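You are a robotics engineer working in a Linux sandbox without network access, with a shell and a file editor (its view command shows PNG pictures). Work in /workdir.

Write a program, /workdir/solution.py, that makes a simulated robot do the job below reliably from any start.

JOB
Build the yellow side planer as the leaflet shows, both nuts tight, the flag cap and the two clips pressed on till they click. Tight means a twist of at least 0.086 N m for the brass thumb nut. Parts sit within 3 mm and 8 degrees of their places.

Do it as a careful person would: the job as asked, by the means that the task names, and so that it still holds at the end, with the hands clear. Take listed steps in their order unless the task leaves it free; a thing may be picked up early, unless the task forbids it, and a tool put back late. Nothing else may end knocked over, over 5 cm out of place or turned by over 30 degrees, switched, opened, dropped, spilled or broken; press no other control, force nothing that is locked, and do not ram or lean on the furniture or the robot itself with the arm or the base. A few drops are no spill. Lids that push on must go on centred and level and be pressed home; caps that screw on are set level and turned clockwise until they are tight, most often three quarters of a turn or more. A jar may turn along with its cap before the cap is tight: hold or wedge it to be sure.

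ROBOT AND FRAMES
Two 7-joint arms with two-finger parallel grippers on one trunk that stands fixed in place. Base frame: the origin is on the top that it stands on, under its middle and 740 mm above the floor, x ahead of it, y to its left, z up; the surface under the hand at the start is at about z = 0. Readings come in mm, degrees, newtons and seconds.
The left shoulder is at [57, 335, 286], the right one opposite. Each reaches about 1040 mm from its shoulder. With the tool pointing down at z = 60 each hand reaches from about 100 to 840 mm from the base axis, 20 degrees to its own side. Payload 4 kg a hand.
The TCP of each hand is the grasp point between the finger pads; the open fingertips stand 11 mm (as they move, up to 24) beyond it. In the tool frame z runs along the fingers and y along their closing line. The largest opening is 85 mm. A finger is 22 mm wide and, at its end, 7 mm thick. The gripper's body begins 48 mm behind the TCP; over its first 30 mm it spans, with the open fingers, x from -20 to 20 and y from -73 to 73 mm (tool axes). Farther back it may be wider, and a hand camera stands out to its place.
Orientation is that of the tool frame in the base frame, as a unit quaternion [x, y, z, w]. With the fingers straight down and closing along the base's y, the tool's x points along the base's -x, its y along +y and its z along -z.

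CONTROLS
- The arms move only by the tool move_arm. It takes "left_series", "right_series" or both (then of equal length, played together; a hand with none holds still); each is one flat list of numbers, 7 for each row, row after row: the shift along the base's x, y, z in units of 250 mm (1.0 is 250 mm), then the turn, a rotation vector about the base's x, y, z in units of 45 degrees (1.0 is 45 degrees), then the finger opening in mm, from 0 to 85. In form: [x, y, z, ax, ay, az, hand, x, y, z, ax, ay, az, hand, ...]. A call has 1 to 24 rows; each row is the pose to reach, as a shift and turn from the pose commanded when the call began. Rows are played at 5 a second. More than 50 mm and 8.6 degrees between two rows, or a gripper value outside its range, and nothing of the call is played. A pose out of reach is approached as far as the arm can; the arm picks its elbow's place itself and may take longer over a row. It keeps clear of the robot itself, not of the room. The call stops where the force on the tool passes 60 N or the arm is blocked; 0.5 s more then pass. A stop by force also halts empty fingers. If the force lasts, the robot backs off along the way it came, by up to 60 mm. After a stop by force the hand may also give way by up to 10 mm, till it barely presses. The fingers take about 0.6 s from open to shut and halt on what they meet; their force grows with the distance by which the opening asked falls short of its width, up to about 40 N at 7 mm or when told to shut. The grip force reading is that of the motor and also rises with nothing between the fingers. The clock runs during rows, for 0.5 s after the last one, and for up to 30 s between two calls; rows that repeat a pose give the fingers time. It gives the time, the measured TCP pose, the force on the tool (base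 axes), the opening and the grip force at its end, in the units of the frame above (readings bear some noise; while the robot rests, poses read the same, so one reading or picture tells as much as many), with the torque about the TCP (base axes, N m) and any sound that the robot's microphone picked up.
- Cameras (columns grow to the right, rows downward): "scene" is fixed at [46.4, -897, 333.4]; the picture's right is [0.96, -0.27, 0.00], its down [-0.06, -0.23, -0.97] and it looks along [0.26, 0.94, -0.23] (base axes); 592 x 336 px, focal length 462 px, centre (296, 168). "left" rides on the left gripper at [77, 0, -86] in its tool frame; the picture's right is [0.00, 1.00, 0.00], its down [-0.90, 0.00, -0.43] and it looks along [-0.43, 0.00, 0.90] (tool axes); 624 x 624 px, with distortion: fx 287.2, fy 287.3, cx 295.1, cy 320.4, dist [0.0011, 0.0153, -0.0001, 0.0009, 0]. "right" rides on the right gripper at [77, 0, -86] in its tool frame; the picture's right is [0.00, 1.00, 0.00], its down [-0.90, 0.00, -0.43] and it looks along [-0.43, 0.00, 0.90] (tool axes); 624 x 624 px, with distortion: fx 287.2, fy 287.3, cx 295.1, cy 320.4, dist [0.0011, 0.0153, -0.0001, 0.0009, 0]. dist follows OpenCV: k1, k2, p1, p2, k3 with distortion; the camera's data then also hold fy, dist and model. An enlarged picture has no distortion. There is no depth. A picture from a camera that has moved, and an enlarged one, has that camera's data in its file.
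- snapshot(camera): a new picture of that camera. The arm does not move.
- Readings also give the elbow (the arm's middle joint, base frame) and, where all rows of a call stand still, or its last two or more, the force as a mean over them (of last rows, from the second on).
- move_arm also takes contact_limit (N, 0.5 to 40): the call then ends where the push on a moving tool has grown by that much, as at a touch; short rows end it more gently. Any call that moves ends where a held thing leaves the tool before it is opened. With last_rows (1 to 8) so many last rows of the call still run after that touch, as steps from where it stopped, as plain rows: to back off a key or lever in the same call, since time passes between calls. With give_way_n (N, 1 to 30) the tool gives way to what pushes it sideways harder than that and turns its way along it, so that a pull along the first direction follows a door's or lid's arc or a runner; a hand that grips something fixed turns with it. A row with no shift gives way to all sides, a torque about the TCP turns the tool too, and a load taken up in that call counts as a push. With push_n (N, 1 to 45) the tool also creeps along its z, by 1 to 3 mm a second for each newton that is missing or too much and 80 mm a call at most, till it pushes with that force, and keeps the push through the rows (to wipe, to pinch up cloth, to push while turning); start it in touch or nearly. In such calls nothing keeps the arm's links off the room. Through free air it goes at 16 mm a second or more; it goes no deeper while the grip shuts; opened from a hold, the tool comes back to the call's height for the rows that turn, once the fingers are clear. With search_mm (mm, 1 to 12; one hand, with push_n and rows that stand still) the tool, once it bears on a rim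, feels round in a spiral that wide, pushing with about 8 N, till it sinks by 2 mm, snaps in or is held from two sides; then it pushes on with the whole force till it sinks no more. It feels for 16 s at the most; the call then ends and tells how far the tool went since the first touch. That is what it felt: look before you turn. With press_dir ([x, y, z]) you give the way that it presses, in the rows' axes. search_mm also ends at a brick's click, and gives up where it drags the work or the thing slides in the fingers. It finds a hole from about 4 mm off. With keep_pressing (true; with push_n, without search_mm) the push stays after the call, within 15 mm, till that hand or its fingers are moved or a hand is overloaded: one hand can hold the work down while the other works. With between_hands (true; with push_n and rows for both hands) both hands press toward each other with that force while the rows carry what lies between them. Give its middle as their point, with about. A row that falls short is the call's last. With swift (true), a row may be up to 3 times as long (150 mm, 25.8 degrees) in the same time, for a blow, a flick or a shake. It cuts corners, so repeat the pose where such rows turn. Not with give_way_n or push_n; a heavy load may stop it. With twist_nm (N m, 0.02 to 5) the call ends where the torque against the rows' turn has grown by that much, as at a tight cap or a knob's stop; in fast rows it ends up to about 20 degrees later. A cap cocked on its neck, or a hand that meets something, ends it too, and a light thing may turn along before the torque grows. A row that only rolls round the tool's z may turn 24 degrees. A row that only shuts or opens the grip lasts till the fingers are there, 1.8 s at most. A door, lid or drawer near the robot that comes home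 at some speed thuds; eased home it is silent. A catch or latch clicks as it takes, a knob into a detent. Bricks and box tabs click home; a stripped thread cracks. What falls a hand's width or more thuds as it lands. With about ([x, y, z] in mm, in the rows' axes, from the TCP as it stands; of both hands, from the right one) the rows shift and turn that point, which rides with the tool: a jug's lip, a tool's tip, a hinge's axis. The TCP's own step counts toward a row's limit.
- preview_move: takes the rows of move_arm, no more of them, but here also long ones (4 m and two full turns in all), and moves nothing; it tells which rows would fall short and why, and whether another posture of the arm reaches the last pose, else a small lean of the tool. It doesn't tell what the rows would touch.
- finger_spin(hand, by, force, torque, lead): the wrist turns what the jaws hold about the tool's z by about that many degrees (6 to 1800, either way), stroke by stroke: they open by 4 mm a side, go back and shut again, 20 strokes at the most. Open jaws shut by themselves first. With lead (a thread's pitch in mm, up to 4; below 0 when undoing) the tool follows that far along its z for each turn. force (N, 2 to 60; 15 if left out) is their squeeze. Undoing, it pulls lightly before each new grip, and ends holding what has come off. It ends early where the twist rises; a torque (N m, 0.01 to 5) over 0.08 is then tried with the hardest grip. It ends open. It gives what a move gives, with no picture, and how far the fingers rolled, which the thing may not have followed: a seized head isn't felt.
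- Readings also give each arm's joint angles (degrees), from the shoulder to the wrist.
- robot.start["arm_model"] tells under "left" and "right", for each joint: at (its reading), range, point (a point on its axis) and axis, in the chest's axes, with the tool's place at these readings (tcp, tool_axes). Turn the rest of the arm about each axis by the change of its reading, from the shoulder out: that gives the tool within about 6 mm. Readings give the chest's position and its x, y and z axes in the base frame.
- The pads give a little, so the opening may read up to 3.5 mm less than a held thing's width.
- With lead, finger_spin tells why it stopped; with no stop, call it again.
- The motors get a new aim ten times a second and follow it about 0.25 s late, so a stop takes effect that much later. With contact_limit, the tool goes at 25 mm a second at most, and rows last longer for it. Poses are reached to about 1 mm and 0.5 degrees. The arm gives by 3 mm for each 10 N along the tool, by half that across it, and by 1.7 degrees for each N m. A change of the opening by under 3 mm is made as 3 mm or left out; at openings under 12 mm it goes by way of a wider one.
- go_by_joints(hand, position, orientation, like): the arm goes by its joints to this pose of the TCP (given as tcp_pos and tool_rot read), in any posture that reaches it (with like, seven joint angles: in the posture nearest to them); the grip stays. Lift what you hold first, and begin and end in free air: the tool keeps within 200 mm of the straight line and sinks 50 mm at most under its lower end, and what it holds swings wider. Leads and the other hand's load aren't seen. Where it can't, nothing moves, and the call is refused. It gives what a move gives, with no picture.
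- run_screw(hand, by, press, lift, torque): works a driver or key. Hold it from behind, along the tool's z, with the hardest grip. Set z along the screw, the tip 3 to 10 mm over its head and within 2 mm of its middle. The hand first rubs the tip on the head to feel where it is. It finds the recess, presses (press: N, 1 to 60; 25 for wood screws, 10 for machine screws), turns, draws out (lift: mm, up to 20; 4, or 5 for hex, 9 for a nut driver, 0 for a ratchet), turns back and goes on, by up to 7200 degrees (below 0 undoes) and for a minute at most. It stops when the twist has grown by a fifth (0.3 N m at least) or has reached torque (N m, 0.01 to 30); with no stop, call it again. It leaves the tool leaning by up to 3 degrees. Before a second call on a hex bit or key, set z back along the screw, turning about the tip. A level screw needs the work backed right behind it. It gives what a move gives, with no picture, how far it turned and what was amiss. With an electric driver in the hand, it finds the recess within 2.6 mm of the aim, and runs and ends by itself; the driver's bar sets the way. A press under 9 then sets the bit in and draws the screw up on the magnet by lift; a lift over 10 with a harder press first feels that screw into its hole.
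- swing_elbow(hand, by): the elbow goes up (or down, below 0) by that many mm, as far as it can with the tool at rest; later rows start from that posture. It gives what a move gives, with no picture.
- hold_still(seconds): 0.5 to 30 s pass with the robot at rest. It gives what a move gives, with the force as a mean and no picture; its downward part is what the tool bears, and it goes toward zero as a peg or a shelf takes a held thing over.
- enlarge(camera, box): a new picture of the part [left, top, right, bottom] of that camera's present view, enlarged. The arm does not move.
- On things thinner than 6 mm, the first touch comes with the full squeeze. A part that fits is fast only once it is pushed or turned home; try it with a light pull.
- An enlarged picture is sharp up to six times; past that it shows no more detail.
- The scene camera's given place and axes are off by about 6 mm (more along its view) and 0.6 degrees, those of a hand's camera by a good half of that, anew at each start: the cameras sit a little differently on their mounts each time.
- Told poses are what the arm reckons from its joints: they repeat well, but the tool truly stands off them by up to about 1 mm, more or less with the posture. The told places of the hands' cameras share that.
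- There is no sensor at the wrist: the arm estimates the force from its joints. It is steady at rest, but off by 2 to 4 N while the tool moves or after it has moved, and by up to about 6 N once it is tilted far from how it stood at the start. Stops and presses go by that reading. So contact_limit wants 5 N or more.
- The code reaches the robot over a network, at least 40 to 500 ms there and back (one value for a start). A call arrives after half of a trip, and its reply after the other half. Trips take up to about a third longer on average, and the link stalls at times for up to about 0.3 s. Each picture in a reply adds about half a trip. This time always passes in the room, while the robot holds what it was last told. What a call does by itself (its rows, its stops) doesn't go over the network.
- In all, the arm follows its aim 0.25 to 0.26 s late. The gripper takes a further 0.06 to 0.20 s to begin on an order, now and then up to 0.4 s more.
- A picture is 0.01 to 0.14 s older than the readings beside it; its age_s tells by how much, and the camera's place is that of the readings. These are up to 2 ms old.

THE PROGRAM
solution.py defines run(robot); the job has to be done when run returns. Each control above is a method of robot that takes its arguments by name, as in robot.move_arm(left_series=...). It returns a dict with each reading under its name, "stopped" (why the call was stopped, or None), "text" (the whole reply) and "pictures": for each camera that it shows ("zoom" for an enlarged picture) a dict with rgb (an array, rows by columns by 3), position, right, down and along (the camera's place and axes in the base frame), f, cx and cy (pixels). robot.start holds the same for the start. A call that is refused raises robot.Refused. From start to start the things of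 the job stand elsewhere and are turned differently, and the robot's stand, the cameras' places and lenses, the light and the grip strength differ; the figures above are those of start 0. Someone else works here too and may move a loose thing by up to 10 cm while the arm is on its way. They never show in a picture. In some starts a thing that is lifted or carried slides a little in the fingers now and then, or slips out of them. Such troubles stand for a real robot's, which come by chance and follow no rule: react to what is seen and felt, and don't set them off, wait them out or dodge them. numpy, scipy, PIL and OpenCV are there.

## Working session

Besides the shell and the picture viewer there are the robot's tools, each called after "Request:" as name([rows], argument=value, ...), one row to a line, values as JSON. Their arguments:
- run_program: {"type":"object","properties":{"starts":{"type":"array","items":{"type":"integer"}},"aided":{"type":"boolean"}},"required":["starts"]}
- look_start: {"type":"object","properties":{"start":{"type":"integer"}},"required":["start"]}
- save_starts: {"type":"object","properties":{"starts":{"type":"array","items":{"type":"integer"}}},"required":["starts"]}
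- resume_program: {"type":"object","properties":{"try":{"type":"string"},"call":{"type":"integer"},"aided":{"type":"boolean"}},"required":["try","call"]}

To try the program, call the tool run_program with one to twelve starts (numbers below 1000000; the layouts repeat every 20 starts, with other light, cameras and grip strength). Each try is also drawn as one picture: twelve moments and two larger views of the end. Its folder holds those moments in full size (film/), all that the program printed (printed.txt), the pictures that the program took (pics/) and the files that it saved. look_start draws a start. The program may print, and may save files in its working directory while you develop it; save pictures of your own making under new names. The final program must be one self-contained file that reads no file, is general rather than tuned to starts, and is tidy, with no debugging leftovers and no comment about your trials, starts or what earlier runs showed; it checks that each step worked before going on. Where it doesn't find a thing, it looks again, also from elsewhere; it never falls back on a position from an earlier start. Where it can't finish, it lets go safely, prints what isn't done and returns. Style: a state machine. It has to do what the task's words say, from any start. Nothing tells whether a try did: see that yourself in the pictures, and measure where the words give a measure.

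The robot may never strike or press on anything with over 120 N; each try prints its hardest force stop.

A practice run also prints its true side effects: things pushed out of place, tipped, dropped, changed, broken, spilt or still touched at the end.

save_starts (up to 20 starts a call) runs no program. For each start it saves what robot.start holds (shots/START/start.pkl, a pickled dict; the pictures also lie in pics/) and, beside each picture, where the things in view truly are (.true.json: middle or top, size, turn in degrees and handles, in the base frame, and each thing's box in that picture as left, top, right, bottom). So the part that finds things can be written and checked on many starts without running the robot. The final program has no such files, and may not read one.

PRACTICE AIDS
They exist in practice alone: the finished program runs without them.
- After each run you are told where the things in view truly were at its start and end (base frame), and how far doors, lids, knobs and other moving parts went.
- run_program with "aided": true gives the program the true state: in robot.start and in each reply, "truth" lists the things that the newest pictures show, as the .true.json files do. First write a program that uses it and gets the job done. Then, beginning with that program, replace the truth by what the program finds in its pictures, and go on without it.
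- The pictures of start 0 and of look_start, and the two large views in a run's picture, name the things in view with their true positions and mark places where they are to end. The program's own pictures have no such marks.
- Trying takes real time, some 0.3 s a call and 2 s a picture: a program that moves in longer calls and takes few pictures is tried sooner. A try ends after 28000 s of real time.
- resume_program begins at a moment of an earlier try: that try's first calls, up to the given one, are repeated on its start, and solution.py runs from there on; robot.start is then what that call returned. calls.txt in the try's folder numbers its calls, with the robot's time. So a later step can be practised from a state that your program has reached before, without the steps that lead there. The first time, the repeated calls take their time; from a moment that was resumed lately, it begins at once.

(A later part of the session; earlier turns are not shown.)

```bash
cd /workdir && cat src/d_arm.py src/e_kinds.py
```

```text
# ---------------------------------------------------------------- the arms

class Setback(Exception):
    """A move did not go as planned; the step has to be taken up anew."""


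class Chain:
    """An arm's kinematics."""

    SWIVELS = (0, -35, 35, -70, 70)

    def __init__(self, model, chest):
        self.limits = np.array(model["range"])
        self.axes, self.points = unit(model["axis"]), np.array(model["point"]) + chest
        self.home = pose(np.array(model["tool_axes"]).T, np.array(model["tcp"]) + chest)
        self.home, self.points, self.axes = self.forward(-np.array(model["at"]))
        self.signs = np.sign(self.axes.sum(axis=1))
        self.shoulder = np.r_[self.points[0, :2], self.points[1, 2]]
        self.wrist = apply(inv(self.home), self.points[5])

    def forward(self, joints):
        """The tool's pose, and a point on each joint's axis with its direction."""
        rot, at, points, axes = np.eye(3), np.zeros(3), np.empty((7, 3)), np.empty((7, 3))
        for k, (point, axis) in enumerate(zip(self.points, self.axes)):
            points[k], axes[k] = rot @ point + at, rot @ axis
            rot = rot @ rotation(axis * joints[k])
            at = points[k] - rot @ point
        return pose(rot, at) @ self.home, points, axes

    def follow(self, joints, goal, rounds=2):
        """The joints after a short step to the goal, made with the least joint motion."""
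        for _ in range(rounds):
            tool, points, axes = self.forward(joints)
            slope = np.r_[np.radians(np.cross(axes, tool[:3, 3] - points)).T, axes.T]
            joints = joints + slope.T @ np.linalg.solve(slope @ slope.T + 1e-4 * np.eye(6), step_between(tool, goal))
        return joints

    def strain(self, joints):
        """Grows toward the joints' limits, and is infinite close to them."""
        spare = np.minimum(joints - self.limits[:, 0], self.limits[:, 1] - joints)
        if spare.min() < 3.0:
            return np.inf
        return float(np.sum(np.clip(1 - spare / (30, 20, 30, 12, 40, 15, 25), 0, 1) ** 2)
                     + 0.3 * (joints[2] / 70) ** 2 + 0.3 * (joints[4] / 90) ** 2)

    def postures(self, goal):
        """Rough joint angles that reach the goal with the elbow up, the easiest first."""
        upper, fore = np.diff(self.points[[1, 3, 5], 2])
        x, y, z = apply(goal, self.wrist) - self.shoulder
        bend = (x * x + y * y + z * z - upper ** 2 - fore ** 2) / (2 * upper * fore)
        found = []
        for swivel in np.radians(self.SWIVELS) if abs(bend) < 0.95 else ():
            out = fore * np.sqrt(1 - bend ** 2)
            if x * x + y * y <= (out * np.sin(swivel)) ** 2:
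                continue
            ahead = np.sqrt(x * x + y * y - (out * np.sin(swivel)) ** 2)
            arm = np.degrees([np.arctan2(y, x) - np.arctan2(out * np.sin(swivel), ahead),
                              np.arctan2(ahead, z) - np.arctan2(out * np.cos(swivel), upper + fore * bend),
                              swivel, np.arccos(bend)])
            rest = functools.reduce(np.matmul, [rotation(axis * a) for axis, a in zip((EZ, EY, EZ, EY), arm)]).T
            rest = rest @ goal[:3, :3] @ self.home[:3, :3].T
            for s in (1, -1):
                wrist = np.degrees([np.arctan2(s * rest[1, 2], s * rest[0, 2]), s * np.arccos(np.clip(rest[2, 2], -1, 1)),
                                    np.arctan2(s * rest[2, 1], -s * rest[2, 0])])
                joints = np.r_[arm, wrist] * self.signs
                found.append((self.strain(joints), joints))
        return sorted((entry for entry in found if entry[0] < np.inf), key=lambda entry: entry[0])

    def bones(self, joints):
        """Centres of balls that fill the arm: six for the upper arm, then the forearm and the wrist."""
        tool, points, _ = self.forward(joints)
        return np.vstack([np.linspace(points[1], points[3], 6), np.linspace(points[3], points[5], 6)[1:],
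                          np.linspace(points[5], apply(tool, (0, 0, -170)), 4)[1:]])


def line(start, goal, step, turn_step):
    """Poses from the start (left out) to the goal."""
    change = step_between(start, goal)
    count = int(max(np.linalg.norm(change[:3]) / step, np.linalg.norm(change[3:]) / turn_step) + 0.999) or 1
    return [nudged(start, change * k / count) for k in range(1, count + 1)]


class Link:
    """The robot, and its newest readings."""

    def __init__(self, robot):
        self.robot = robot
        self.readings = robot.start

    def call(self, control, **arguments):
        try:
            reply = getattr(self.robot, control)(**arguments)
        except self.robot.Refused as refusal:
            raise Setback(f"{control} was refused: {refusal}") from refusal
        if "left_tcp_pos" in reply:
            self.readings = reply
        return reply


class Arm:
    """One arm with its hand and camera. Poses are in the frame that both arms share."""

    PITCH = np.radians(25.5)
    NOMINAL_MOUNT = pose(np.c_[EY, (-np.cos(PITCH), 0, -np.sin(PITCH)), (-np.sin(PITCH), 0, np.cos(PITCH))], (77, 0, -86))

    def __init__(self, link, name):
        start = link.robot.start
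        self.link = link
        self.name = name
        self.chain = Chain(start["arm_model"][name], np.array(start["chest position"]))
        self.lens = start["pictures"][name]
        self.mount = self.NOMINAL_MOUNT
        self.wood = USUAL_WOOD              # how its camera shows the board
        self.offset = np.zeros(3)           # from what this arm tells to the shared frame
        self.aim = self.tool                # the pose last commanded
        self.opening = min(85.0, self.width)

    def reading(self, what):
        return np.array(self.link.readings[f"{self.name}_{what}"], float)

    @property
    def tool(self):
        return pose(Rotation.from_quat(self.reading("tool_rot")).as_matrix(), self.reading("tcp_pos") + self.offset)

    @property
    def joints(self):
        return self.reading("joint angles")

    @property
    def width(self):
        return float(self.reading("grip_width"))

    def play(self, poses, openings=None, **options):
        """Runs through the poses, one for each row. Returns the last reply; a stop ends the run."""
        openings = [self.opening] * len(poses) if openings is None else openings
        for first in range(0, len(poses), 24):
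            chunk, widths = poses[first:first + 24], openings[first:first + 24]
            rows = [np.r_[step_between(self.aim, goal) / (250, 250, 250, 45, 45, 45), width] for goal, width in zip(chunk, widths)]
            reply = self.link.call("move_arm", **{f"{self.name}_series": np.ravel(rows).tolist()}, **options)
            self.aim, self.opening = chunk[-1], widths[-1]
            if reply["stopped"] or options.keys() & {"push_n", "give_way_n"} or "out of reach" in reply["text"]:
                self.aim = self.tool
            if reply["stopped"]:
                break
        return reply

    def move(self, *goals, step=30.0, **options):
        """Goes through the goals in straight lines, in free air."""
        poses = [self.aim]
        for goal in goals:
            poses += line(poses[-1], goal, step, 6.0)
        reply = self.play(poses[1:], **options)
        miss = step_between(self.tool, goals[-1])
        if reply["stopped"] or np.linalg.norm(miss[:3]) > 6 or np.linalg.norm(miss[3:]) > 3:
            self.aim = self.tool
            raise Setback(f"the {self.name} arm was stopped: {reply['stopped'] or 'it fell short'}")

    def feel(self, goal, force, step=3.0):
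        """Goes straight toward the goal till it meets that force. Tells whether it did."""
        return bool(self.play(line(self.aim, goal, step, 2.0), contact_limit=force)["stopped"])

    def set_opening(self, opening):
        self.play([self.aim], [float(np.clip(opening, 0, 85))])

    def go_by_joints(self, goal, joints):
        reply = self.link.call("go_by_joints", hand=self.name, position=(goal[:3, 3] - self.offset).tolist(),
                               orientation=Rotation.from_matrix(goal[:3, :3]).as_quat().tolist(), like=joints.tolist())
        self.aim = goal
        if reply["stopped"] or np.linalg.norm(step_between(self.tool, goal)) > 6:
            self.aim = self.tool
            raise Setback(f"the {self.name} arm was stopped: {reply['stopped'] or 'it fell short'}")

    def look(self, points=None, border=6.0):
        """A view that takes in the points with a border (mm), or all that the camera sees."""
        size = self.lens["rgb"].shape[0]
        middle, half = np.full(2, size / 2), size / 2
        if points is not None:
            pixels, depth = View(self.lens, self.tool @ self.mount).project(points)
            low, high = np.clip([pixels.min(axis=0), pixels.max(axis=0)], 0, size)
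            half = np.clip((high - low).max() / 2 + border * self.lens["f"] / np.median(depth), size / 12, size / 2)
            middle = np.clip((low + high) / 2, half, size - half)
        window = [int(round(v)) for v in np.r_[middle - half, middle + half]]
        picture = self.link.call("enlarge", camera=self.name, box=window)["pictures"]["zoom"]
        u, _, vt = np.linalg.svd(np.c_[picture["right"], picture["down"], picture["along"]])
        tool = pose(u @ vt @ self.NOMINAL_MOUNT[:3, :3].T, self.tool[:3, 3])
        return View(picture, tool @ self.mount, [(hand_shape(round(self.width, 1)), tool)], tool, self.wood)


# ---------------------------------------------------------------- how each kind of part lies, is held and goes on

UPRIGHT, ON_SIDE, UPSIDE_DOWN = np.eye(4), turn(EY, 90), turn(EY, 180)
ROUND = 24
ALL_ROUND, ACROSS_X, ACROSS_Y = range(0, 360, 360 // ROUND), (90, 270), (0, 180)
TILTS = [base + tilt for base in (0, 90, 180, 270) for tilt in (-30, -20, -10, 0, 10, 20, 30, 37, 45, 53)]
ASIDES = (0, -5, 5)


@dataclass(eq=False)
class Pinch:
    """A place at which to hold a part. With no yaw and no tilt the tool points down its z and closes along its y."""
    place: np.ndarray
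    yaws: tuple
    width: float
    insets: tuple           # how far behind the fingertips the place may lie, the best first
    tilts: tuple = tuple(TILTS)
    asides: tuple = (0,)    # how far off the pads' middle line it may lie
    cost: float = 0.0


@dataclass(eq=False)
class Grip:
    tool: np.ndarray        # the tool's pose in the part's frame, once the part is held
    taking: np.ndarray      # and while the fingers shut: they turn the part by the difference
    width: float
    cost: float = 0.0


@dataclass(eq=False)
class Kind:
    name: str
    shape: Shape
    colour: str
    pinches: list
    rests: list                     # the turns in which it lies on a top, the usual one first
    symmetry: int = 1               # in how many turns about its z it looks the same
    engages: float = 10.0           # how far above its seat it meets what guides it
    drops: float = 0.0              # from how far above its seat it may be let go
    squeeze: float = 85.0           # by how much the opening asked falls short of its width
    steepest: float = 62.0          # how far the tool may lean as it is set in place
    painted: Shape = None           # the part of it that has its colour
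    balance: np.ndarray = None      # its centre of weight

    def __post_init__(self):
        self.painted = self.painted or self.shape
        self.balance = self.shape.skin().mean(axis=0) if self.balance is None else self.balance

    def grips(self, T, cramped=False):
        """The grips from above for the part at that pose; for a cramped place also skew ones, and at the pads' edges."""
        skews = [(0, 0, 0), (18, 0, 0), (-18, 0, 0), (0, 0, 20), (0, 0, -20)] if cramped else [(0, 0, 0)]
        for pinch in self.pinches:
            for yaw, tilt, skew in itertools.product(pinch.yaws, pinch.tilts, skews):
                if skew[2] and pinch.yaws is ALL_ROUND and abs(T[2, 2]) > 0.9:
                    continue
                square = pinch.place @ turn(EZ, yaw) @ turn(EY, 180 + tilt)
                skewed = square @ pose(rotation(skew))
                up = T[2, :3] @ skewed[:3, :3]
                if up[0] < -0.45 or abs(up[1]) > 0.45 or up[2] > -0.57:
                    continue
                for inset, aside in itertools.product(pinch.insets, ASIDES + (-8, 8) if cramped else pinch.asides):
                    back = shift(aside, 0, inset - fingertip(pinch.width - 2))
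                    cost = pinch.cost + (abs(inset - pinch.insets[0]) + abs(aside)) / 8 + any(skew)
                    yield Grip(square @ back, skewed @ back, pinch.width, cost)


def foam_kind(name, length):
    places, tilts = (0, -10, 10) if length < 60 else (0,), TILTS[1:8]
    pinches = [Pinch(shift(0, y, 14), ACROSS_X, 49, (3, 6, 9), tilts, cost=abs(y) / 25) for y in places]
    if length < 60:
        pinches += [Pinch(shift(x, 0, 14), ACROSS_Y, 49, (3, 6, 9), tilts, cost=abs(x) / 25) for x in places]
    else:
        pinches += [Pinch(shift(0, y, 14), ACROSS_X, 49, (6, 9), tilts, cost=2.5) for y in (-25, 25)]
    return Kind(name, foam_shape(length), "white", pinches, [UPRIGHT], 4 if length < 60 else 2, drops=6, squeeze=5,
                painted=Shape([box((-24, 24), (0.5 - length / 2, length / 2 - 0.5), (17, 18))]))


def bracket_kind(name, post, height):
    place = shift(0, post, min(height - 8, 30))
    return Kind(name, bracket_shape(post, height), "black",
                [Pinch(place, ACROSS_X, 12, (7, 4)), Pinch(place, ACROSS_Y, 12, (7, 4), cost=1.0)],
                [UPRIGHT, ON_SIDE, turn(EY, -90), turn(EX, -90)], engages=16, drops=2, steepest=35)


def endwise(length, insets):
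    return Pinch(shift(z=length / 2) @ turn(EX, 90), ACROSS_Y, length, insets, cost=2.0)


def clip_kind(colour):
    pinches = [Pinch(shift(z=16), ACROSS_Y, 15, (4, 2, 7)), Pinch(shift(z=26), ACROSS_X, 14, (4, 2, 7), cost=0.7),
               Pinch(shift(z=21), ACROSS_Y, 14.6, (4, 2), cost=1.0), Pinch(shift(z=7), ACROSS_Y, 16, (4, 2), cost=1.5),
               Pinch(shift(z=28), ACROSS_X, 14, (12,), (0,)), endwise(42, (4, 2))]
    return Kind(f"{colour} clip", clip_shape(), colour, pinches, [ON_SIDE, UPRIGHT, turn(EX, 90)], 2, engages=9.5)


SLUG = Kind("slug", slug_shape(), "grey",
            [Pinch(shift(z=14), ALL_ROUND, 15, (3, 6), asides=ASIDES), Pinch(shift(z=9), ALL_ROUND, 15, (5, 3), cost=0.5),
             endwise(18, (4, 2))], [UPRIGHT, ON_SIDE], ROUND, drops=6)
LONG_FOAM, SHORT_FOAM = foam_kind("long foam float", 114), foam_kind("short foam float", 49)
COVER = Kind("cover", cover_shape(), "yellow", [Pinch(shift(-30, -8, 21), ACROSS_X, 10, (6,), (0, 15))], [UPRIGHT],
             engages=29, steepest=20)
TOW_ARM, TAIL_BRACKET = bracket_kind("tow arm", 38, 49.5), bracket_kind("tail bracket", 36, 21.2)
NUT = Kind("thumb nut", nut_shape(), "brass", [Pinch(shift(z=7), ALL_ROUND, 17.5, (4.5, 2.5), asides=ASIDES), endwise(12.5, (5, 3))],
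           [UPRIGHT, UPSIDE_DOWN, ON_SIDE], ROUND, steepest=3)
FLAG = Kind("flag", flag_shape(), "orange", [Pinch(shift(z=5), ACROSS_Y, 16, (3.5, 2), range(-15, 31, 15))], [UPRIGHT],
            engages=18, drops=3, steepest=20, painted=Shape(flag_shape().solids[2:]), balance=np.array([20, -1, 3]))
CAP = Kind("flag cap", cap_shape(), "black", [Pinch(shift(z=5.5), ALL_ROUND, 13.5, (4, 2), asides=ASIDES), endwise(12, (4, 2))],
           [UPRIGHT, UPSIDE_DOWN, ON_SIDE], ROUND, steepest=20)
RED_CLIP, BLUE_CLIP = clip_kind("red"), clip_kind("blue")
HULL = Kind("hull", hull_shape(), "yellow", [], [UPRIGHT])
PARTS = [COVER, LONG_FOAM, SHORT_FOAM, FLAG, RED_CLIP, BLUE_CLIP, NUT, TOW_ARM, TAIL_BRACKET, SLUG, CAP]

DECK = 26.6                         # the cover's top, in the hull's frame
POCKET_FLOOR = HALF_THICKNESS - POCKET_DEPTH


@dataclass(eq=False)
class Step:
    kind: Kind
    seat: np.ndarray        # in the hull's frame
    way: str = "set"        # "set", "screw" or "press"


STEPS = [Step(SLUG, shift(x, y, POCKET_FLOOR + 1)) for x, y in SLUG_HOLES] + [
    Step(LONG_FOAM, shift(13, np.mean(POCKETS[0]), POCKET_FLOOR)),
    Step(SHORT_FOAM, shift(13, np.mean(POCKETS[1]), POCKET_FLOOR)),
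    Step(COVER, shift(z=DECK - HALF_THICKNESS)),
    Step(TOW_ARM, shift(*STUDS[0], DECK)),
    Step(TAIL_BRACKET, shift(*STUDS[1], DECK)),
    Step(NUT, shift(*STUDS[0], DECK + 6), "screw"),
    Step(NUT, shift(*STUDS[1], DECK + 6), "screw"),
    Step(FLAG, shift(*PIVOT, DECK)),
    Step(CAP, shift(*PIVOT, DECK + 9.3), "press"),
    Step(RED_CLIP, shift(STUDS[0][0], STUDS[0][1] + 38, DECK + 49.5), "press"),
    Step(BLUE_CLIP, shift(STUDS[1][0], STUDS[1][1] + 36, DECK + 21.2), "press")]
```

```bash
cd /workdir && cat src/f_world.py src/g_plan.py
```

```text
# ---------------------------------------------------------------- what stands where

class Pillar(Solid):
    """A solid with all that lies under it: a hand that is clear of it can come straight down."""

    def __init__(self, corners, rounding=0.0):
        corners = np.asarray(corners, float)
        super().__init__(np.vstack([corners, corners * (1, 1, 0) - 60 * EZ]), rounding)
        self.low, self.high = self.corners.min(axis=0) - rounding, self.corners.max(axis=0) + rounding


class Thing:
    def __init__(self, kind, T):
        self.kind = kind
        self.pose = T
        self.pillars = [Pillar(apply(T, solid.corners), solid.rounding) for solid in kind.shape.solids]

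    @property
    def middle(self):
        return apply(self.pose, self.kind.shape.middle)

    @property
    def skin(self):
        return apply(self.pose, self.kind.shape.skin())


ROOMY = 4.0     # more spare room than this is not worth having


def spare_room(pillars, points, needs):
    """By how much the tightest of the points has more room than it needs."""
    reach = np.max(needs) + ROOMY
    low, high = points.min(axis=0) - reach, points.max(axis=0) + reach
    spare = min(ROOMY, float((points[:, 2] - needs).min()))
    for pillar in pillars:
        if (pillar.low < high).all() and (pillar.high > low).all():
            near = np.flatnonzero(points[:, 2] < pillar.high[2] + reach)
            near = near[((points[near] > pillar.low - reach) & (points[near] < pillar.high + reach)).all(axis=1)]
            if len(near):
                spare = min(spare, float((pillar.gap(points[near]) - needs[near]).min()))
    return spare


def hand_room(pillars, tool, opening):
    points, needs = hand_probes(round(opening))
    return spare_room(pillars, apply(tool, points), needs)


BOARD = Shape([box((-120, 180), (-380, 380), (-BOARD_TOP, 0))])         # in the hull's frame, as are the next two
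BLOCKS = Shape([box((-58, -46), (-20, 20), (-1, 9)), box((46, 58), (-20, 20), (-1, 9)), box((-20, 20), (-139, -127), (-1, 9)),
                box((-4, 4), (110, 118), (-1, 9)), box((55, 75), (-216, -186), (-1, 8)), box((59, 73), (-309, -301), (-1, 8))])
LEAFLET = Shape([Solid([(x, y, z - BOARD_TOP) for x, z in ((192, 0), (390, 272), (420, 272)) for y in (-270, 260)])])


class World:
    """The board, the hull in its jig, the parts that are on it, and the loose ones."""

    def __init__(self, hull):
        self.board = hull
        self.bench = [Pillar(apply(hull, solid.corners)) for solid in BOARD.solids + BLOCKS.solids + LEAFLET.solids]
        self.clutter = []           # pillars for what is no part of the job
        self.loose = []
        self.seats = {}             # for each step that is done, its part's pose in the hull's frame
        self.set_hull(hull)

    def set_hull(self, T):
        self.hull = Thing(HULL, T)
        self.built = {step: Thing(step.kind, T @ seat) for step, seat in self.seats.items()}

    def build_in(self, step, T):
        self.seats[step] = inv(self.hull.pose) @ T
        self.built[step] = Thing(step.kind, T)

    def take_out(self, step):
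        del self.seats[step], self.built[step]

    @property
    def todo(self):
        return [step for step in STEPS if step not in self.seats]

    @property
    def missing(self):
        """How many parts of each kind are still needed and not known to lie anywhere."""
        return collections.Counter(step.kind for step in self.todo) - collections.Counter(thing.kind for thing in self.loose)

    def seat(self, step, near=None):
        """Where the step's part is to end; of the turns in which it looks the same, the one nearest to a pose."""
        seats = [self.hull.pose @ step.seat @ turn(EZ, 360 * k / step.kind.symmetry) for k in range(step.kind.symmetry)]
        return seats[0] if near is None else max(seats, key=lambda T: T[:3, 0] @ near[:3, 0])

    @contextlib.contextmanager
    def supposing(self, thing, moved):
        """The world as it would be with a loose thing moved."""
        loose = self.loose
        self.loose = [moved if t is thing else t for t in loose]
        try:
            yield
        finally:
            self.loose = loose

    def things(self, without=None):
        return [thing for thing in [self.hull, *self.built.values(), *self.loose] if thing is not without]

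    def screens(self, without=None):
        """The things as they hide others, lowered a little so that they leave what stands on them in view."""
        return [(thing.kind.shape, raised(thing.pose, -1.2)) for thing in self.things(without)]

    def pillars(self, without=None):
        return self.bench + self.clutter + [p for thing in self.things(without) for p in thing.pillars]


class Relief:
    """The heights of all that a part can lie on, in cells of a millimetre, with some play at each edge."""

    CORNER = np.array([0, -700])
    SIZE = np.array([750, 1400])

    def __init__(self, world=None, without=None):
        heights = np.full(self.SIZE[::-1], 0 if world else BOARD_TOP, np.float32)
        tops = []
        if world:
            bearers = world.bench[:-1] + [p for t in world.things(without) for p in t.pillars]
            tops = [(p.high[2], p.high[2], p.corners) for p in bearers]
            hollows = [flat(rectangle((-12, 38), ends), 0) for ends in POCKETS] + [ring(x, y, 0, 9) for x, y in SLUG_HOLES]
            rim, floor = world.hull.pillars[0].high[2] + 0.1, world.hull.pose[2, 3] + POCKET_FLOOR
            tops += [(rim, floor, apply(world.hull.pose, hollow)) for hollow in hollows]
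        for _, height, corners in sorted(tops, key=lambda top: top[0]):
            outline = cv2.convexHull(np.round((corners[:, :2] - self.CORNER) * 8).astype(np.int32))
            cv2.fillConvexPoly(heights, outline, float(height), shift=3)
        play = cv2.getStructuringElement(cv2.MORPH_ELLIPSE, (5, 5))
        self.low, self.high = cv2.erode(heights, play), cv2.dilate(heights, play)

    def under(self, points, level):
        """The heights under the points; close to an edge, whichever is nearest to the level."""
        cells = np.clip(np.round(points[..., :2] - self.CORNER).astype(int), 0, self.SIZE - 1)
        return np.clip(level, self.low[cells[..., 1], cells[..., 0]], self.high[cells[..., 1], cells[..., 0]])

    def levels(self, point, radius):
        """The heights that take up some room around a point."""
        around = np.vstack([ring(*point, radius * share) for share in (0.1, 0.4, 0.7, 1.0)])
        heights, counts = np.unique(np.round(self.under(around, 0.0)), return_counts=True)
        return heights[np.argsort(-counts)[:3]]

    def settle(self, kind, T, level):
        """The pose in which a part comes to rest if it sinks and tips, its weight staying over the same spot."""
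        centre = apply(T, kind.balance)
        skin = apply(T, kind.shape.skin(max(2.5, kind.shape.size / 40))) - centre
        rot = np.eye(3)
        for step in (8, 8, 8, 8, 4, 4, 2, 1, 0.5):
            tries = np.array([rot] + [rotation(axis) @ rot for axis in ring(0, 0, 0, step, 8)])
            points = skin @ tries.transpose(0, 2, 1)
            heights = (self.under(points + centre, level) - points[..., 2]).max(axis=1)
            best = np.argmin(heights + 0.012 * step * (np.arange(9) > 0))
            rot = tries[best]
        return pose(rot, np.r_[centre[:2], heights[best]]) @ shift(*-centre) @ T


# ---------------------------------------------------------------- planning a pick and its place

LOOK_HEIGHT = 110.0         # how far the arm has to be free to rise over a grip
LIFT = 25.0                 # how far a part is lifted before it is looked at
HOVER = 15.0                # how far above its first touch a part arrives
STROKE = 30.0               # how far the hand rolls to either side as it turns a nut
WALLS = (730.0, 570.0)      # x and y that the arms stay short of
BONE = 48.0                 # the arms' radius
MAST = np.r_[[(0, 0, 25, 58), (35, 0, 100, 45), (-35, 0, 100, 50)], np.linspace((-5, 0, 120, 32), (-190, 0, 760, 32), 17)]
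COLUMN = np.array([(0, 0, z, 49) for z in range(0, 201, 25)] + [(0, 0, 245, 60), (0, 0, 285, 66)], float)


@dataclass(eq=False)
class Goal:
    """Where a part is to be set."""
    pose: np.ndarray
    step: Step = None           # None for a stopover
    cost: float = 0.0

    @property
    def engages(self):
        return self.step.kind.engages if self.step else 0.0

    @property
    def stroke(self):
        return STROKE if self.step and self.step.way == "screw" else 0.0

    def suits(self, grip):
        """Whether a part in that grip can be set here, for all that the tool's lean tells."""
        place = self.pose @ grip.tool
        centred = not self.stroke or np.hypot(*grip.tool[:2, 3]) < 2
        return centred and lean(place) <= (self.step.kind.steepest if self.step else 55) and abs(place[2, 1]) < 0.05


@dataclass(eq=False)
class Plan:
    arm: Arm
    thing: Thing
    grip: Grip
    goal: Goal
    opening: float              # of the fingers as they come down
    joints: np.ndarray          # at the grip
    cost: float


def lean(tool):
    return float(np.degrees(np.arccos(np.clip(-tool[2, 2], -1, 1))))


def parked(arm):
    """Joint angles that keep an arm high and out of the other one's way."""
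    return arm.chain.signs * (20 if arm.chain.shoulder[1] > 0 else -50, -8, 0, 75, 0, 100, 0)


class Planner:
    def __init__(self, world, arms):
        self.world = world
        self.arms = arms
        columns = [COLUMN + np.r_[arm.chain.shoulder[:2], 0, 0] for arm in arms]
        self.balls = {}             # for each arm, the rest of the robot
        for arm, other in (arms, arms[::-1]):
            bones = other.chain.bones(parked(other))
            hand = apply(other.chain.forward(parked(other))[0], [(0, 0, -110), (0, 0, -30)])
            self.balls[arm] = np.vstack([MAST, *columns, np.c_[bones, np.full(len(bones), BONE)], np.c_[hand, (105, 80)]])

    def fits(self, arm, joints, pillars):
        """Whether the arm keeps clear of the robot and the room, and its hand of the robot."""
        bones, balls = arm.chain.bones(joints), self.balls[arm]
        hand = apply(arm.chain.forward(joints)[0], hand_probes(40)[0][::12])
        with_upper_arm = np.r_[balls, np.c_[bones[:5], np.full(5, BONE)]]
        return bool((cdist(bones[3:], balls[:, :3]) - balls[:, 3]).min() > BONE + 10
                    and (cdist(hand, with_upper_arm[:, :3]) - with_upper_arm[:, 3]).min() > 10
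                    and (bones[:, :2] + BONE < WALLS).all() and (hand[:, :2] < WALLS).all()
                    and spare_room(pillars, bones[3:], np.full(len(bones) - 3, BONE + 10)) >= 0)

    def postures(self, arm, tool, pillars):
        """The joints, the easiest first, with which the arm reaches a pose and fits there."""
        for _, rough in arm.chain.postures(tool):
            joints = arm.chain.follow(rough, tool, 4)
            if arm.chain.strain(joints) < np.inf and self.fits(arm, joints, pillars):
                yield joints

    def glide(self, arm, joints, poses, pillars):
        """The joints after rows through the poses, or None if the arm would not get through."""
        for k, goal in enumerate(poses):
            before, joints = joints, arm.chain.follow(joints, goal)
            if np.abs(joints - before).max() > 22 or arm.chain.strain(joints) == np.inf:
                return None
            if (len(poses) - 1 - k) % 2 == 0 and not self.fits(arm, joints, pillars):
                return None
        return joints

    def passable(self, arm, joints, end):
        """Whether an arm with an empty hand can go straight from some joint angles to others."""
        pillars = self.world.pillars()
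        return all(self.fits(arm, between, pillars) and hand_room(pillars, raised(arm.chain.forward(between)[0], -15), 60) >= 0
                   for between in np.linspace(joints, end, int(np.abs(end - joints).max() / 6) + 3)[1:-1])

    def route(self, arm, joints, start, goal, pillars, load):
        """A low way up from the start, across, and down to the goal: its poses and the last joints, or None."""
        points = np.vstack([hand_probes(30)[0][::5], load])
        needs = np.full(len(points), 12.0)
        for height in max(start[2, 3], goal[2, 3]) + np.arange(0, 180, 20):
            first, last = (raised(T, height - T[2, 3]) for T in (start, goal))
            if min(spare_room(pillars, apply(T, points), needs) for T in (first, last)) < 0:
                continue
            up = line(start, first, 25, 5)
            lifted = self.glide(arm, joints, up, pillars)
            if lifted is None:
                return None
            ends = sorted(arm.chain.postures(last), key=lambda entry: entry[0] + np.linalg.norm(entry[1] - lifted) / 60)
            ways = [self.sweep(arm.chain, lifted, end, first, last) for _, end in ends[:2]] + [line(first, last, 25, 5)]
            too_low = False
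            for across in ways:
                if any(spare_room(pillars, apply(T, points), needs) < 0 for T in across):
                    too_low = True
                    continue
                rest = across + line(last, goal, 25, 5)
                arrived = self.glide(arm, lifted, rest, pillars)
                if arrived is not None:
                    return up + rest, arrived
            if not too_low:
                return None
        return None

    @staticmethod
    def sweep(chain, joints, end, first, last):
        """Level poses from first to last, near the way that the joints would take the tool."""
        count = int(np.abs(end - joints).max() / 3) + 1
        poses = [chain.forward(joints + (end - joints) * k / count)[0] for k in range(count + 1)]
        slips = step_between(poses[0], first), step_between(poses[-1], last)
        kept = [first]
        for k, T in enumerate(poses[1:], 1):
            T = nudged(T, slips[0] * (1 - k / count) + slips[1] * k / count)
            T[2, 3] = last[2, 3]
            if k == count or np.linalg.norm(step_between(kept[-1], T) / (25, 25, 25, 5, 5, 5)) > 0.55:
                kept += line(kept[-1], T, 30, 6)
        return kept[1:]

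    def pick_cost(self, thing, grip):
        """What speaks against taking the thing so, and the opening to come down with."""
        tool = thing.pose @ grip.taking
        others = self.world.pillars(without=thing)
        shut = hand_room(others, tool, grip.width)
        best = (np.inf, 0.0)
        for gap in (6.0, 4.0, 9.0, 2.5, 12.0) if shut >= 0 else ():
            opening = grip.width + 2 * gap
            spare = min(shut + 2, hand_room(others, tool, opening) + 1, hand_room(thing.pillars, tool, opening) + 1.5)
            if spare >= 2:
                best = min(best, (max(0.0, 4.5 - spare) * 0.3 + abs(gap - 6) * 0.05, opening))
            if best[0] < 0.2:
                break
        return best

    def place_cost(self, thing, grip, goal):
        """What speaks against setting the thing down so, and how far above the goal it has to be let go."""
        others = self.world.pillars(without=thing)
        for early in np.arange(0, (thing.kind.drops if goal.step else 5) + 0.5):
            tool = raised(goal.pose @ grip.tool, early)
            spare = min(hand_room(others, tool @ turn(EZ, roll), grip.width + gap)
                        for gap in (0, 8) for roll in np.arange(-goal.stroke, goal.stroke + 1, 15))
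            if spare >= 0:
                return 0.2 * early + 0.1 * max(0.0, 2 - spare), early
        return np.inf, 0.0

    def carriage(self, arm, joints, start, thing, grip, goal):
        """The poses that carry a held thing from the start to over its goal, or None if it could not be set there."""
        place, pillars = goal.pose @ grip.tool, self.world.pillars(without=thing)
        hover = raised(place, goal.engages + HOVER)
        way = self.route(arm, joints, start, hover, pillars, apply(inv(grip.tool), thing.kind.shape.skin(6.0)))
        end = way and self.glide(arm, way[1], line(hover, place, 25, 5), pillars)
        return way[0] if end is not None and abs(end[6]) + goal.stroke < 170 else None

    def seats(self, step):
        return [Goal(self.world.seat(step) @ turn(EZ, 360 * k / step.kind.symmetry), step) for k in range(step.kind.symmetry)]

    def free_spots(self, thing, count=3):
        """Places on the board with much room around them, for the thing to be set down and taken anew."""
        pillars = [p for p in self.world.pillars(without=thing) if p.high[2] > BOARD_TOP + 2]
        grid = apply(self.world.board, [(x, y, 3) for x in range(-75, 136, 15) for y in range(-315, 316, 15)])
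        room = np.min([p.gap(grid) for p in pillars], axis=0)
        size = thing.kind.shape.size / 2
        bases = cdist(grid[:, :2], [arm.chain.shoulder[:2] for arm in self.arms]).min(axis=1)
        worth = np.minimum(room - size, 55) - np.abs(bases - 400) / 6
        spots = []
        for k in np.argsort(-worth):
            if len(spots) < count and room[k] > size + 8 and all(np.linalg.norm(grid[k] - s) > 80 for s in spots):
                spots.append(grid[k])
        return spots

    def stopovers(self, thing, rests):
        """Goals at which the thing lies on a free spot in one of those rests."""
        shape, goals = thing.kind.shape, []
        for (rank, spot), (order, rest), yaw in itertools.product(enumerate(self.free_spots(thing)), enumerate(rests), range(0, 360, 30)):
            T = shift(*spot) @ turn(EZ, yaw) @ rest @ shift(*-shape.middle)
            goals.append(Goal(raised(T, BOARD_TOP - shape.lowest(T)), cost=0.3 * rank + 0.5 * order))
        return goals

    def plan(self, thing, step, barred):
        """How to take the thing to its seat or else, in that order of choice, to where it can be taken on from, or be turned further."""
        seats, rests = self.seats(step), thing.kind.rests

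        @functools.cache
        def leads_on(goal):
            moved = Thing(thing.kind, goal.pose)
            with self.world.supposing(thing, moved):
                return Search(self, moved, seats, dearest=6.0).run() is not None

        direct = Search(self, thing, seats, barred).run()
        if direct and direct.cost < 4:
            return direct
        onward = self.stopovers(thing, [rest for rest in rests if thing.kind.symmetry != ROUND or rest is UPRIGHT])
        further = self.stopovers(thing, [rest for rest in rests if rest[2, 2] > thing.pose[2, 2] - 0.5])
        searches = [Search(self, thing, onward, barred, accepts=leads_on), Search(self, thing, onward, barred, True, leads_on),
                    Search(self, thing, [goal for goal in further if goal.pose[2, 2] > thing.pose[2, 2] + 0.5], barred),
                    Search(self, thing, further, barred, True)]
        return direct or next(filter(None, map(Search.run, searches)), None)


class Search:
    """Finds the cheapest way to take a thing and set it at one of some goals. The dear checks come last.

    `barred` lists arms with tool poses at which a pick has failed.
    """

    def __init__(self, planner, thing, goals, barred=(), cramped=False, accepts=lambda goal: True, dearest=14.0):
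        self.planner, self.thing, self.goals, self.barred = planner, thing, goals, barred
        self.cramped, self.accepts, self.dearest = cramped, accepts, dearest
        self.pillars = planner.world.pillars(without=thing)
        self.queue, self.order = [], itertools.count()
        self.known, self.failures = {}, collections.Counter()

    def push(self, cost, stage, *arguments):
        if cost < self.dearest:
            heapq.heappush(self.queue, (cost, next(self.order), stage, arguments))

    def recall(self, what, tool, find):
        key = what, np.round(tool[:3] * (50, 50, 50, 2)).astype(int).tobytes()
            self.known[key] = find()

    def strain(self, arm, tool):
        return self.recall(arm, tool, lambda: min([entry[0] for entry in arm.chain.postures(tool)], default=np.inf))

    def run(self):
        for grip in self.thing.kind.grips(self.thing.pose, self.cramped) if self.goals else ():
            pick = self.thing.pose @ grip.taking
            if any(goal.suits(grip) for goal in self.goals[::1 if len(self.goals) < 30 else 12]):
                for arm in self.planner.arms:
                    self.push(grip.cost + (lean(pick) / 35) ** 2 + 4 * abs(pick[2, 1]), self.reach_pick, arm, grip, pick)
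        while self.queue and self.failures.total() < 200:
            cost, _, stage, arguments = heapq.heappop(self.queue)
            plan = stage(cost, *arguments)
            if plan:
                return plan
        return None

    def reach_pick(self, cost, arm, grip, pick):
        if not any(arm is other and np.linalg.norm(step_between(pick, T)) < 12 for other, T in self.barred):
            far = max(0.0, np.linalg.norm(pick[:2, 3] - arm.chain.shoulder[:2]) - 480) / 200
            self.push(cost + self.strain(arm, pick) + far, self.clear_pick, arm, grip, pick)

    def clear_pick(self, cost, arm, grip, pick):
        extra, opening = self.recall("pick", pick, lambda: self.planner.pick_cost(self.thing, grip))
        self.push(cost + extra, self.stand_at_pick, arm, grip, pick, opening)

    def stand_at_pick(self, cost, arm, grip, pick, opening):
        up = line(pick, raised(pick, LOOK_HEIGHT), 25, 5)
        postures = (joints for joints in self.planner.postures(arm, pick, self.pillars)
                    if self.planner.glide(arm, joints, up, self.pillars) is not None)
        for rank, joints in enumerate(itertools.islice(postures, 2)):
            for goal in self.goals:
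                if goal.suits(grip):
                    turned = np.linalg.norm(step_between(self.thing.pose, goal.pose)[3:])
                    extra = 0.5 * rank + goal.cost + (lean(goal.pose @ grip.tool) / 50) ** 2 + turned / 400
                    self.push(cost + extra, self.clear_place, Plan(arm, self.thing, grip, goal, opening, joints, cost))

    def clear_place(self, cost, plan):
        place = plan.goal.pose @ plan.grip.tool
        if self.strain(plan.arm, place) < np.inf:
            extra = self.recall("place", place, lambda: self.planner.place_cost(self.thing, plan.grip, plan.goal)[0])
            self.push(cost + self.strain(plan.arm, place) + extra, self.confirm, plan)

    def confirm(self, cost, plan):
        arm, grip, goal = plan.arm, plan.grip, plan.goal
        marks = (arm, grip), (arm, goal, round(yaw_of(goal.pose @ grip.tool @ UPSIDE_DOWN) / 30))
        if max(self.failures[mark] for mark in marks) >= 3 or not self.accepts(goal):
            return None
        pick = self.thing.pose @ grip.taking
        joints = arm.chain.follow(plan.joints, raised(pick, LIFT), 3)
        if self.planner.carriage(arm, joints, raised(pick, LIFT), self.thing, grip, goal) is None:
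            self.failures.update(marks)
            return None
        plan.cost = cost
        return plan
```

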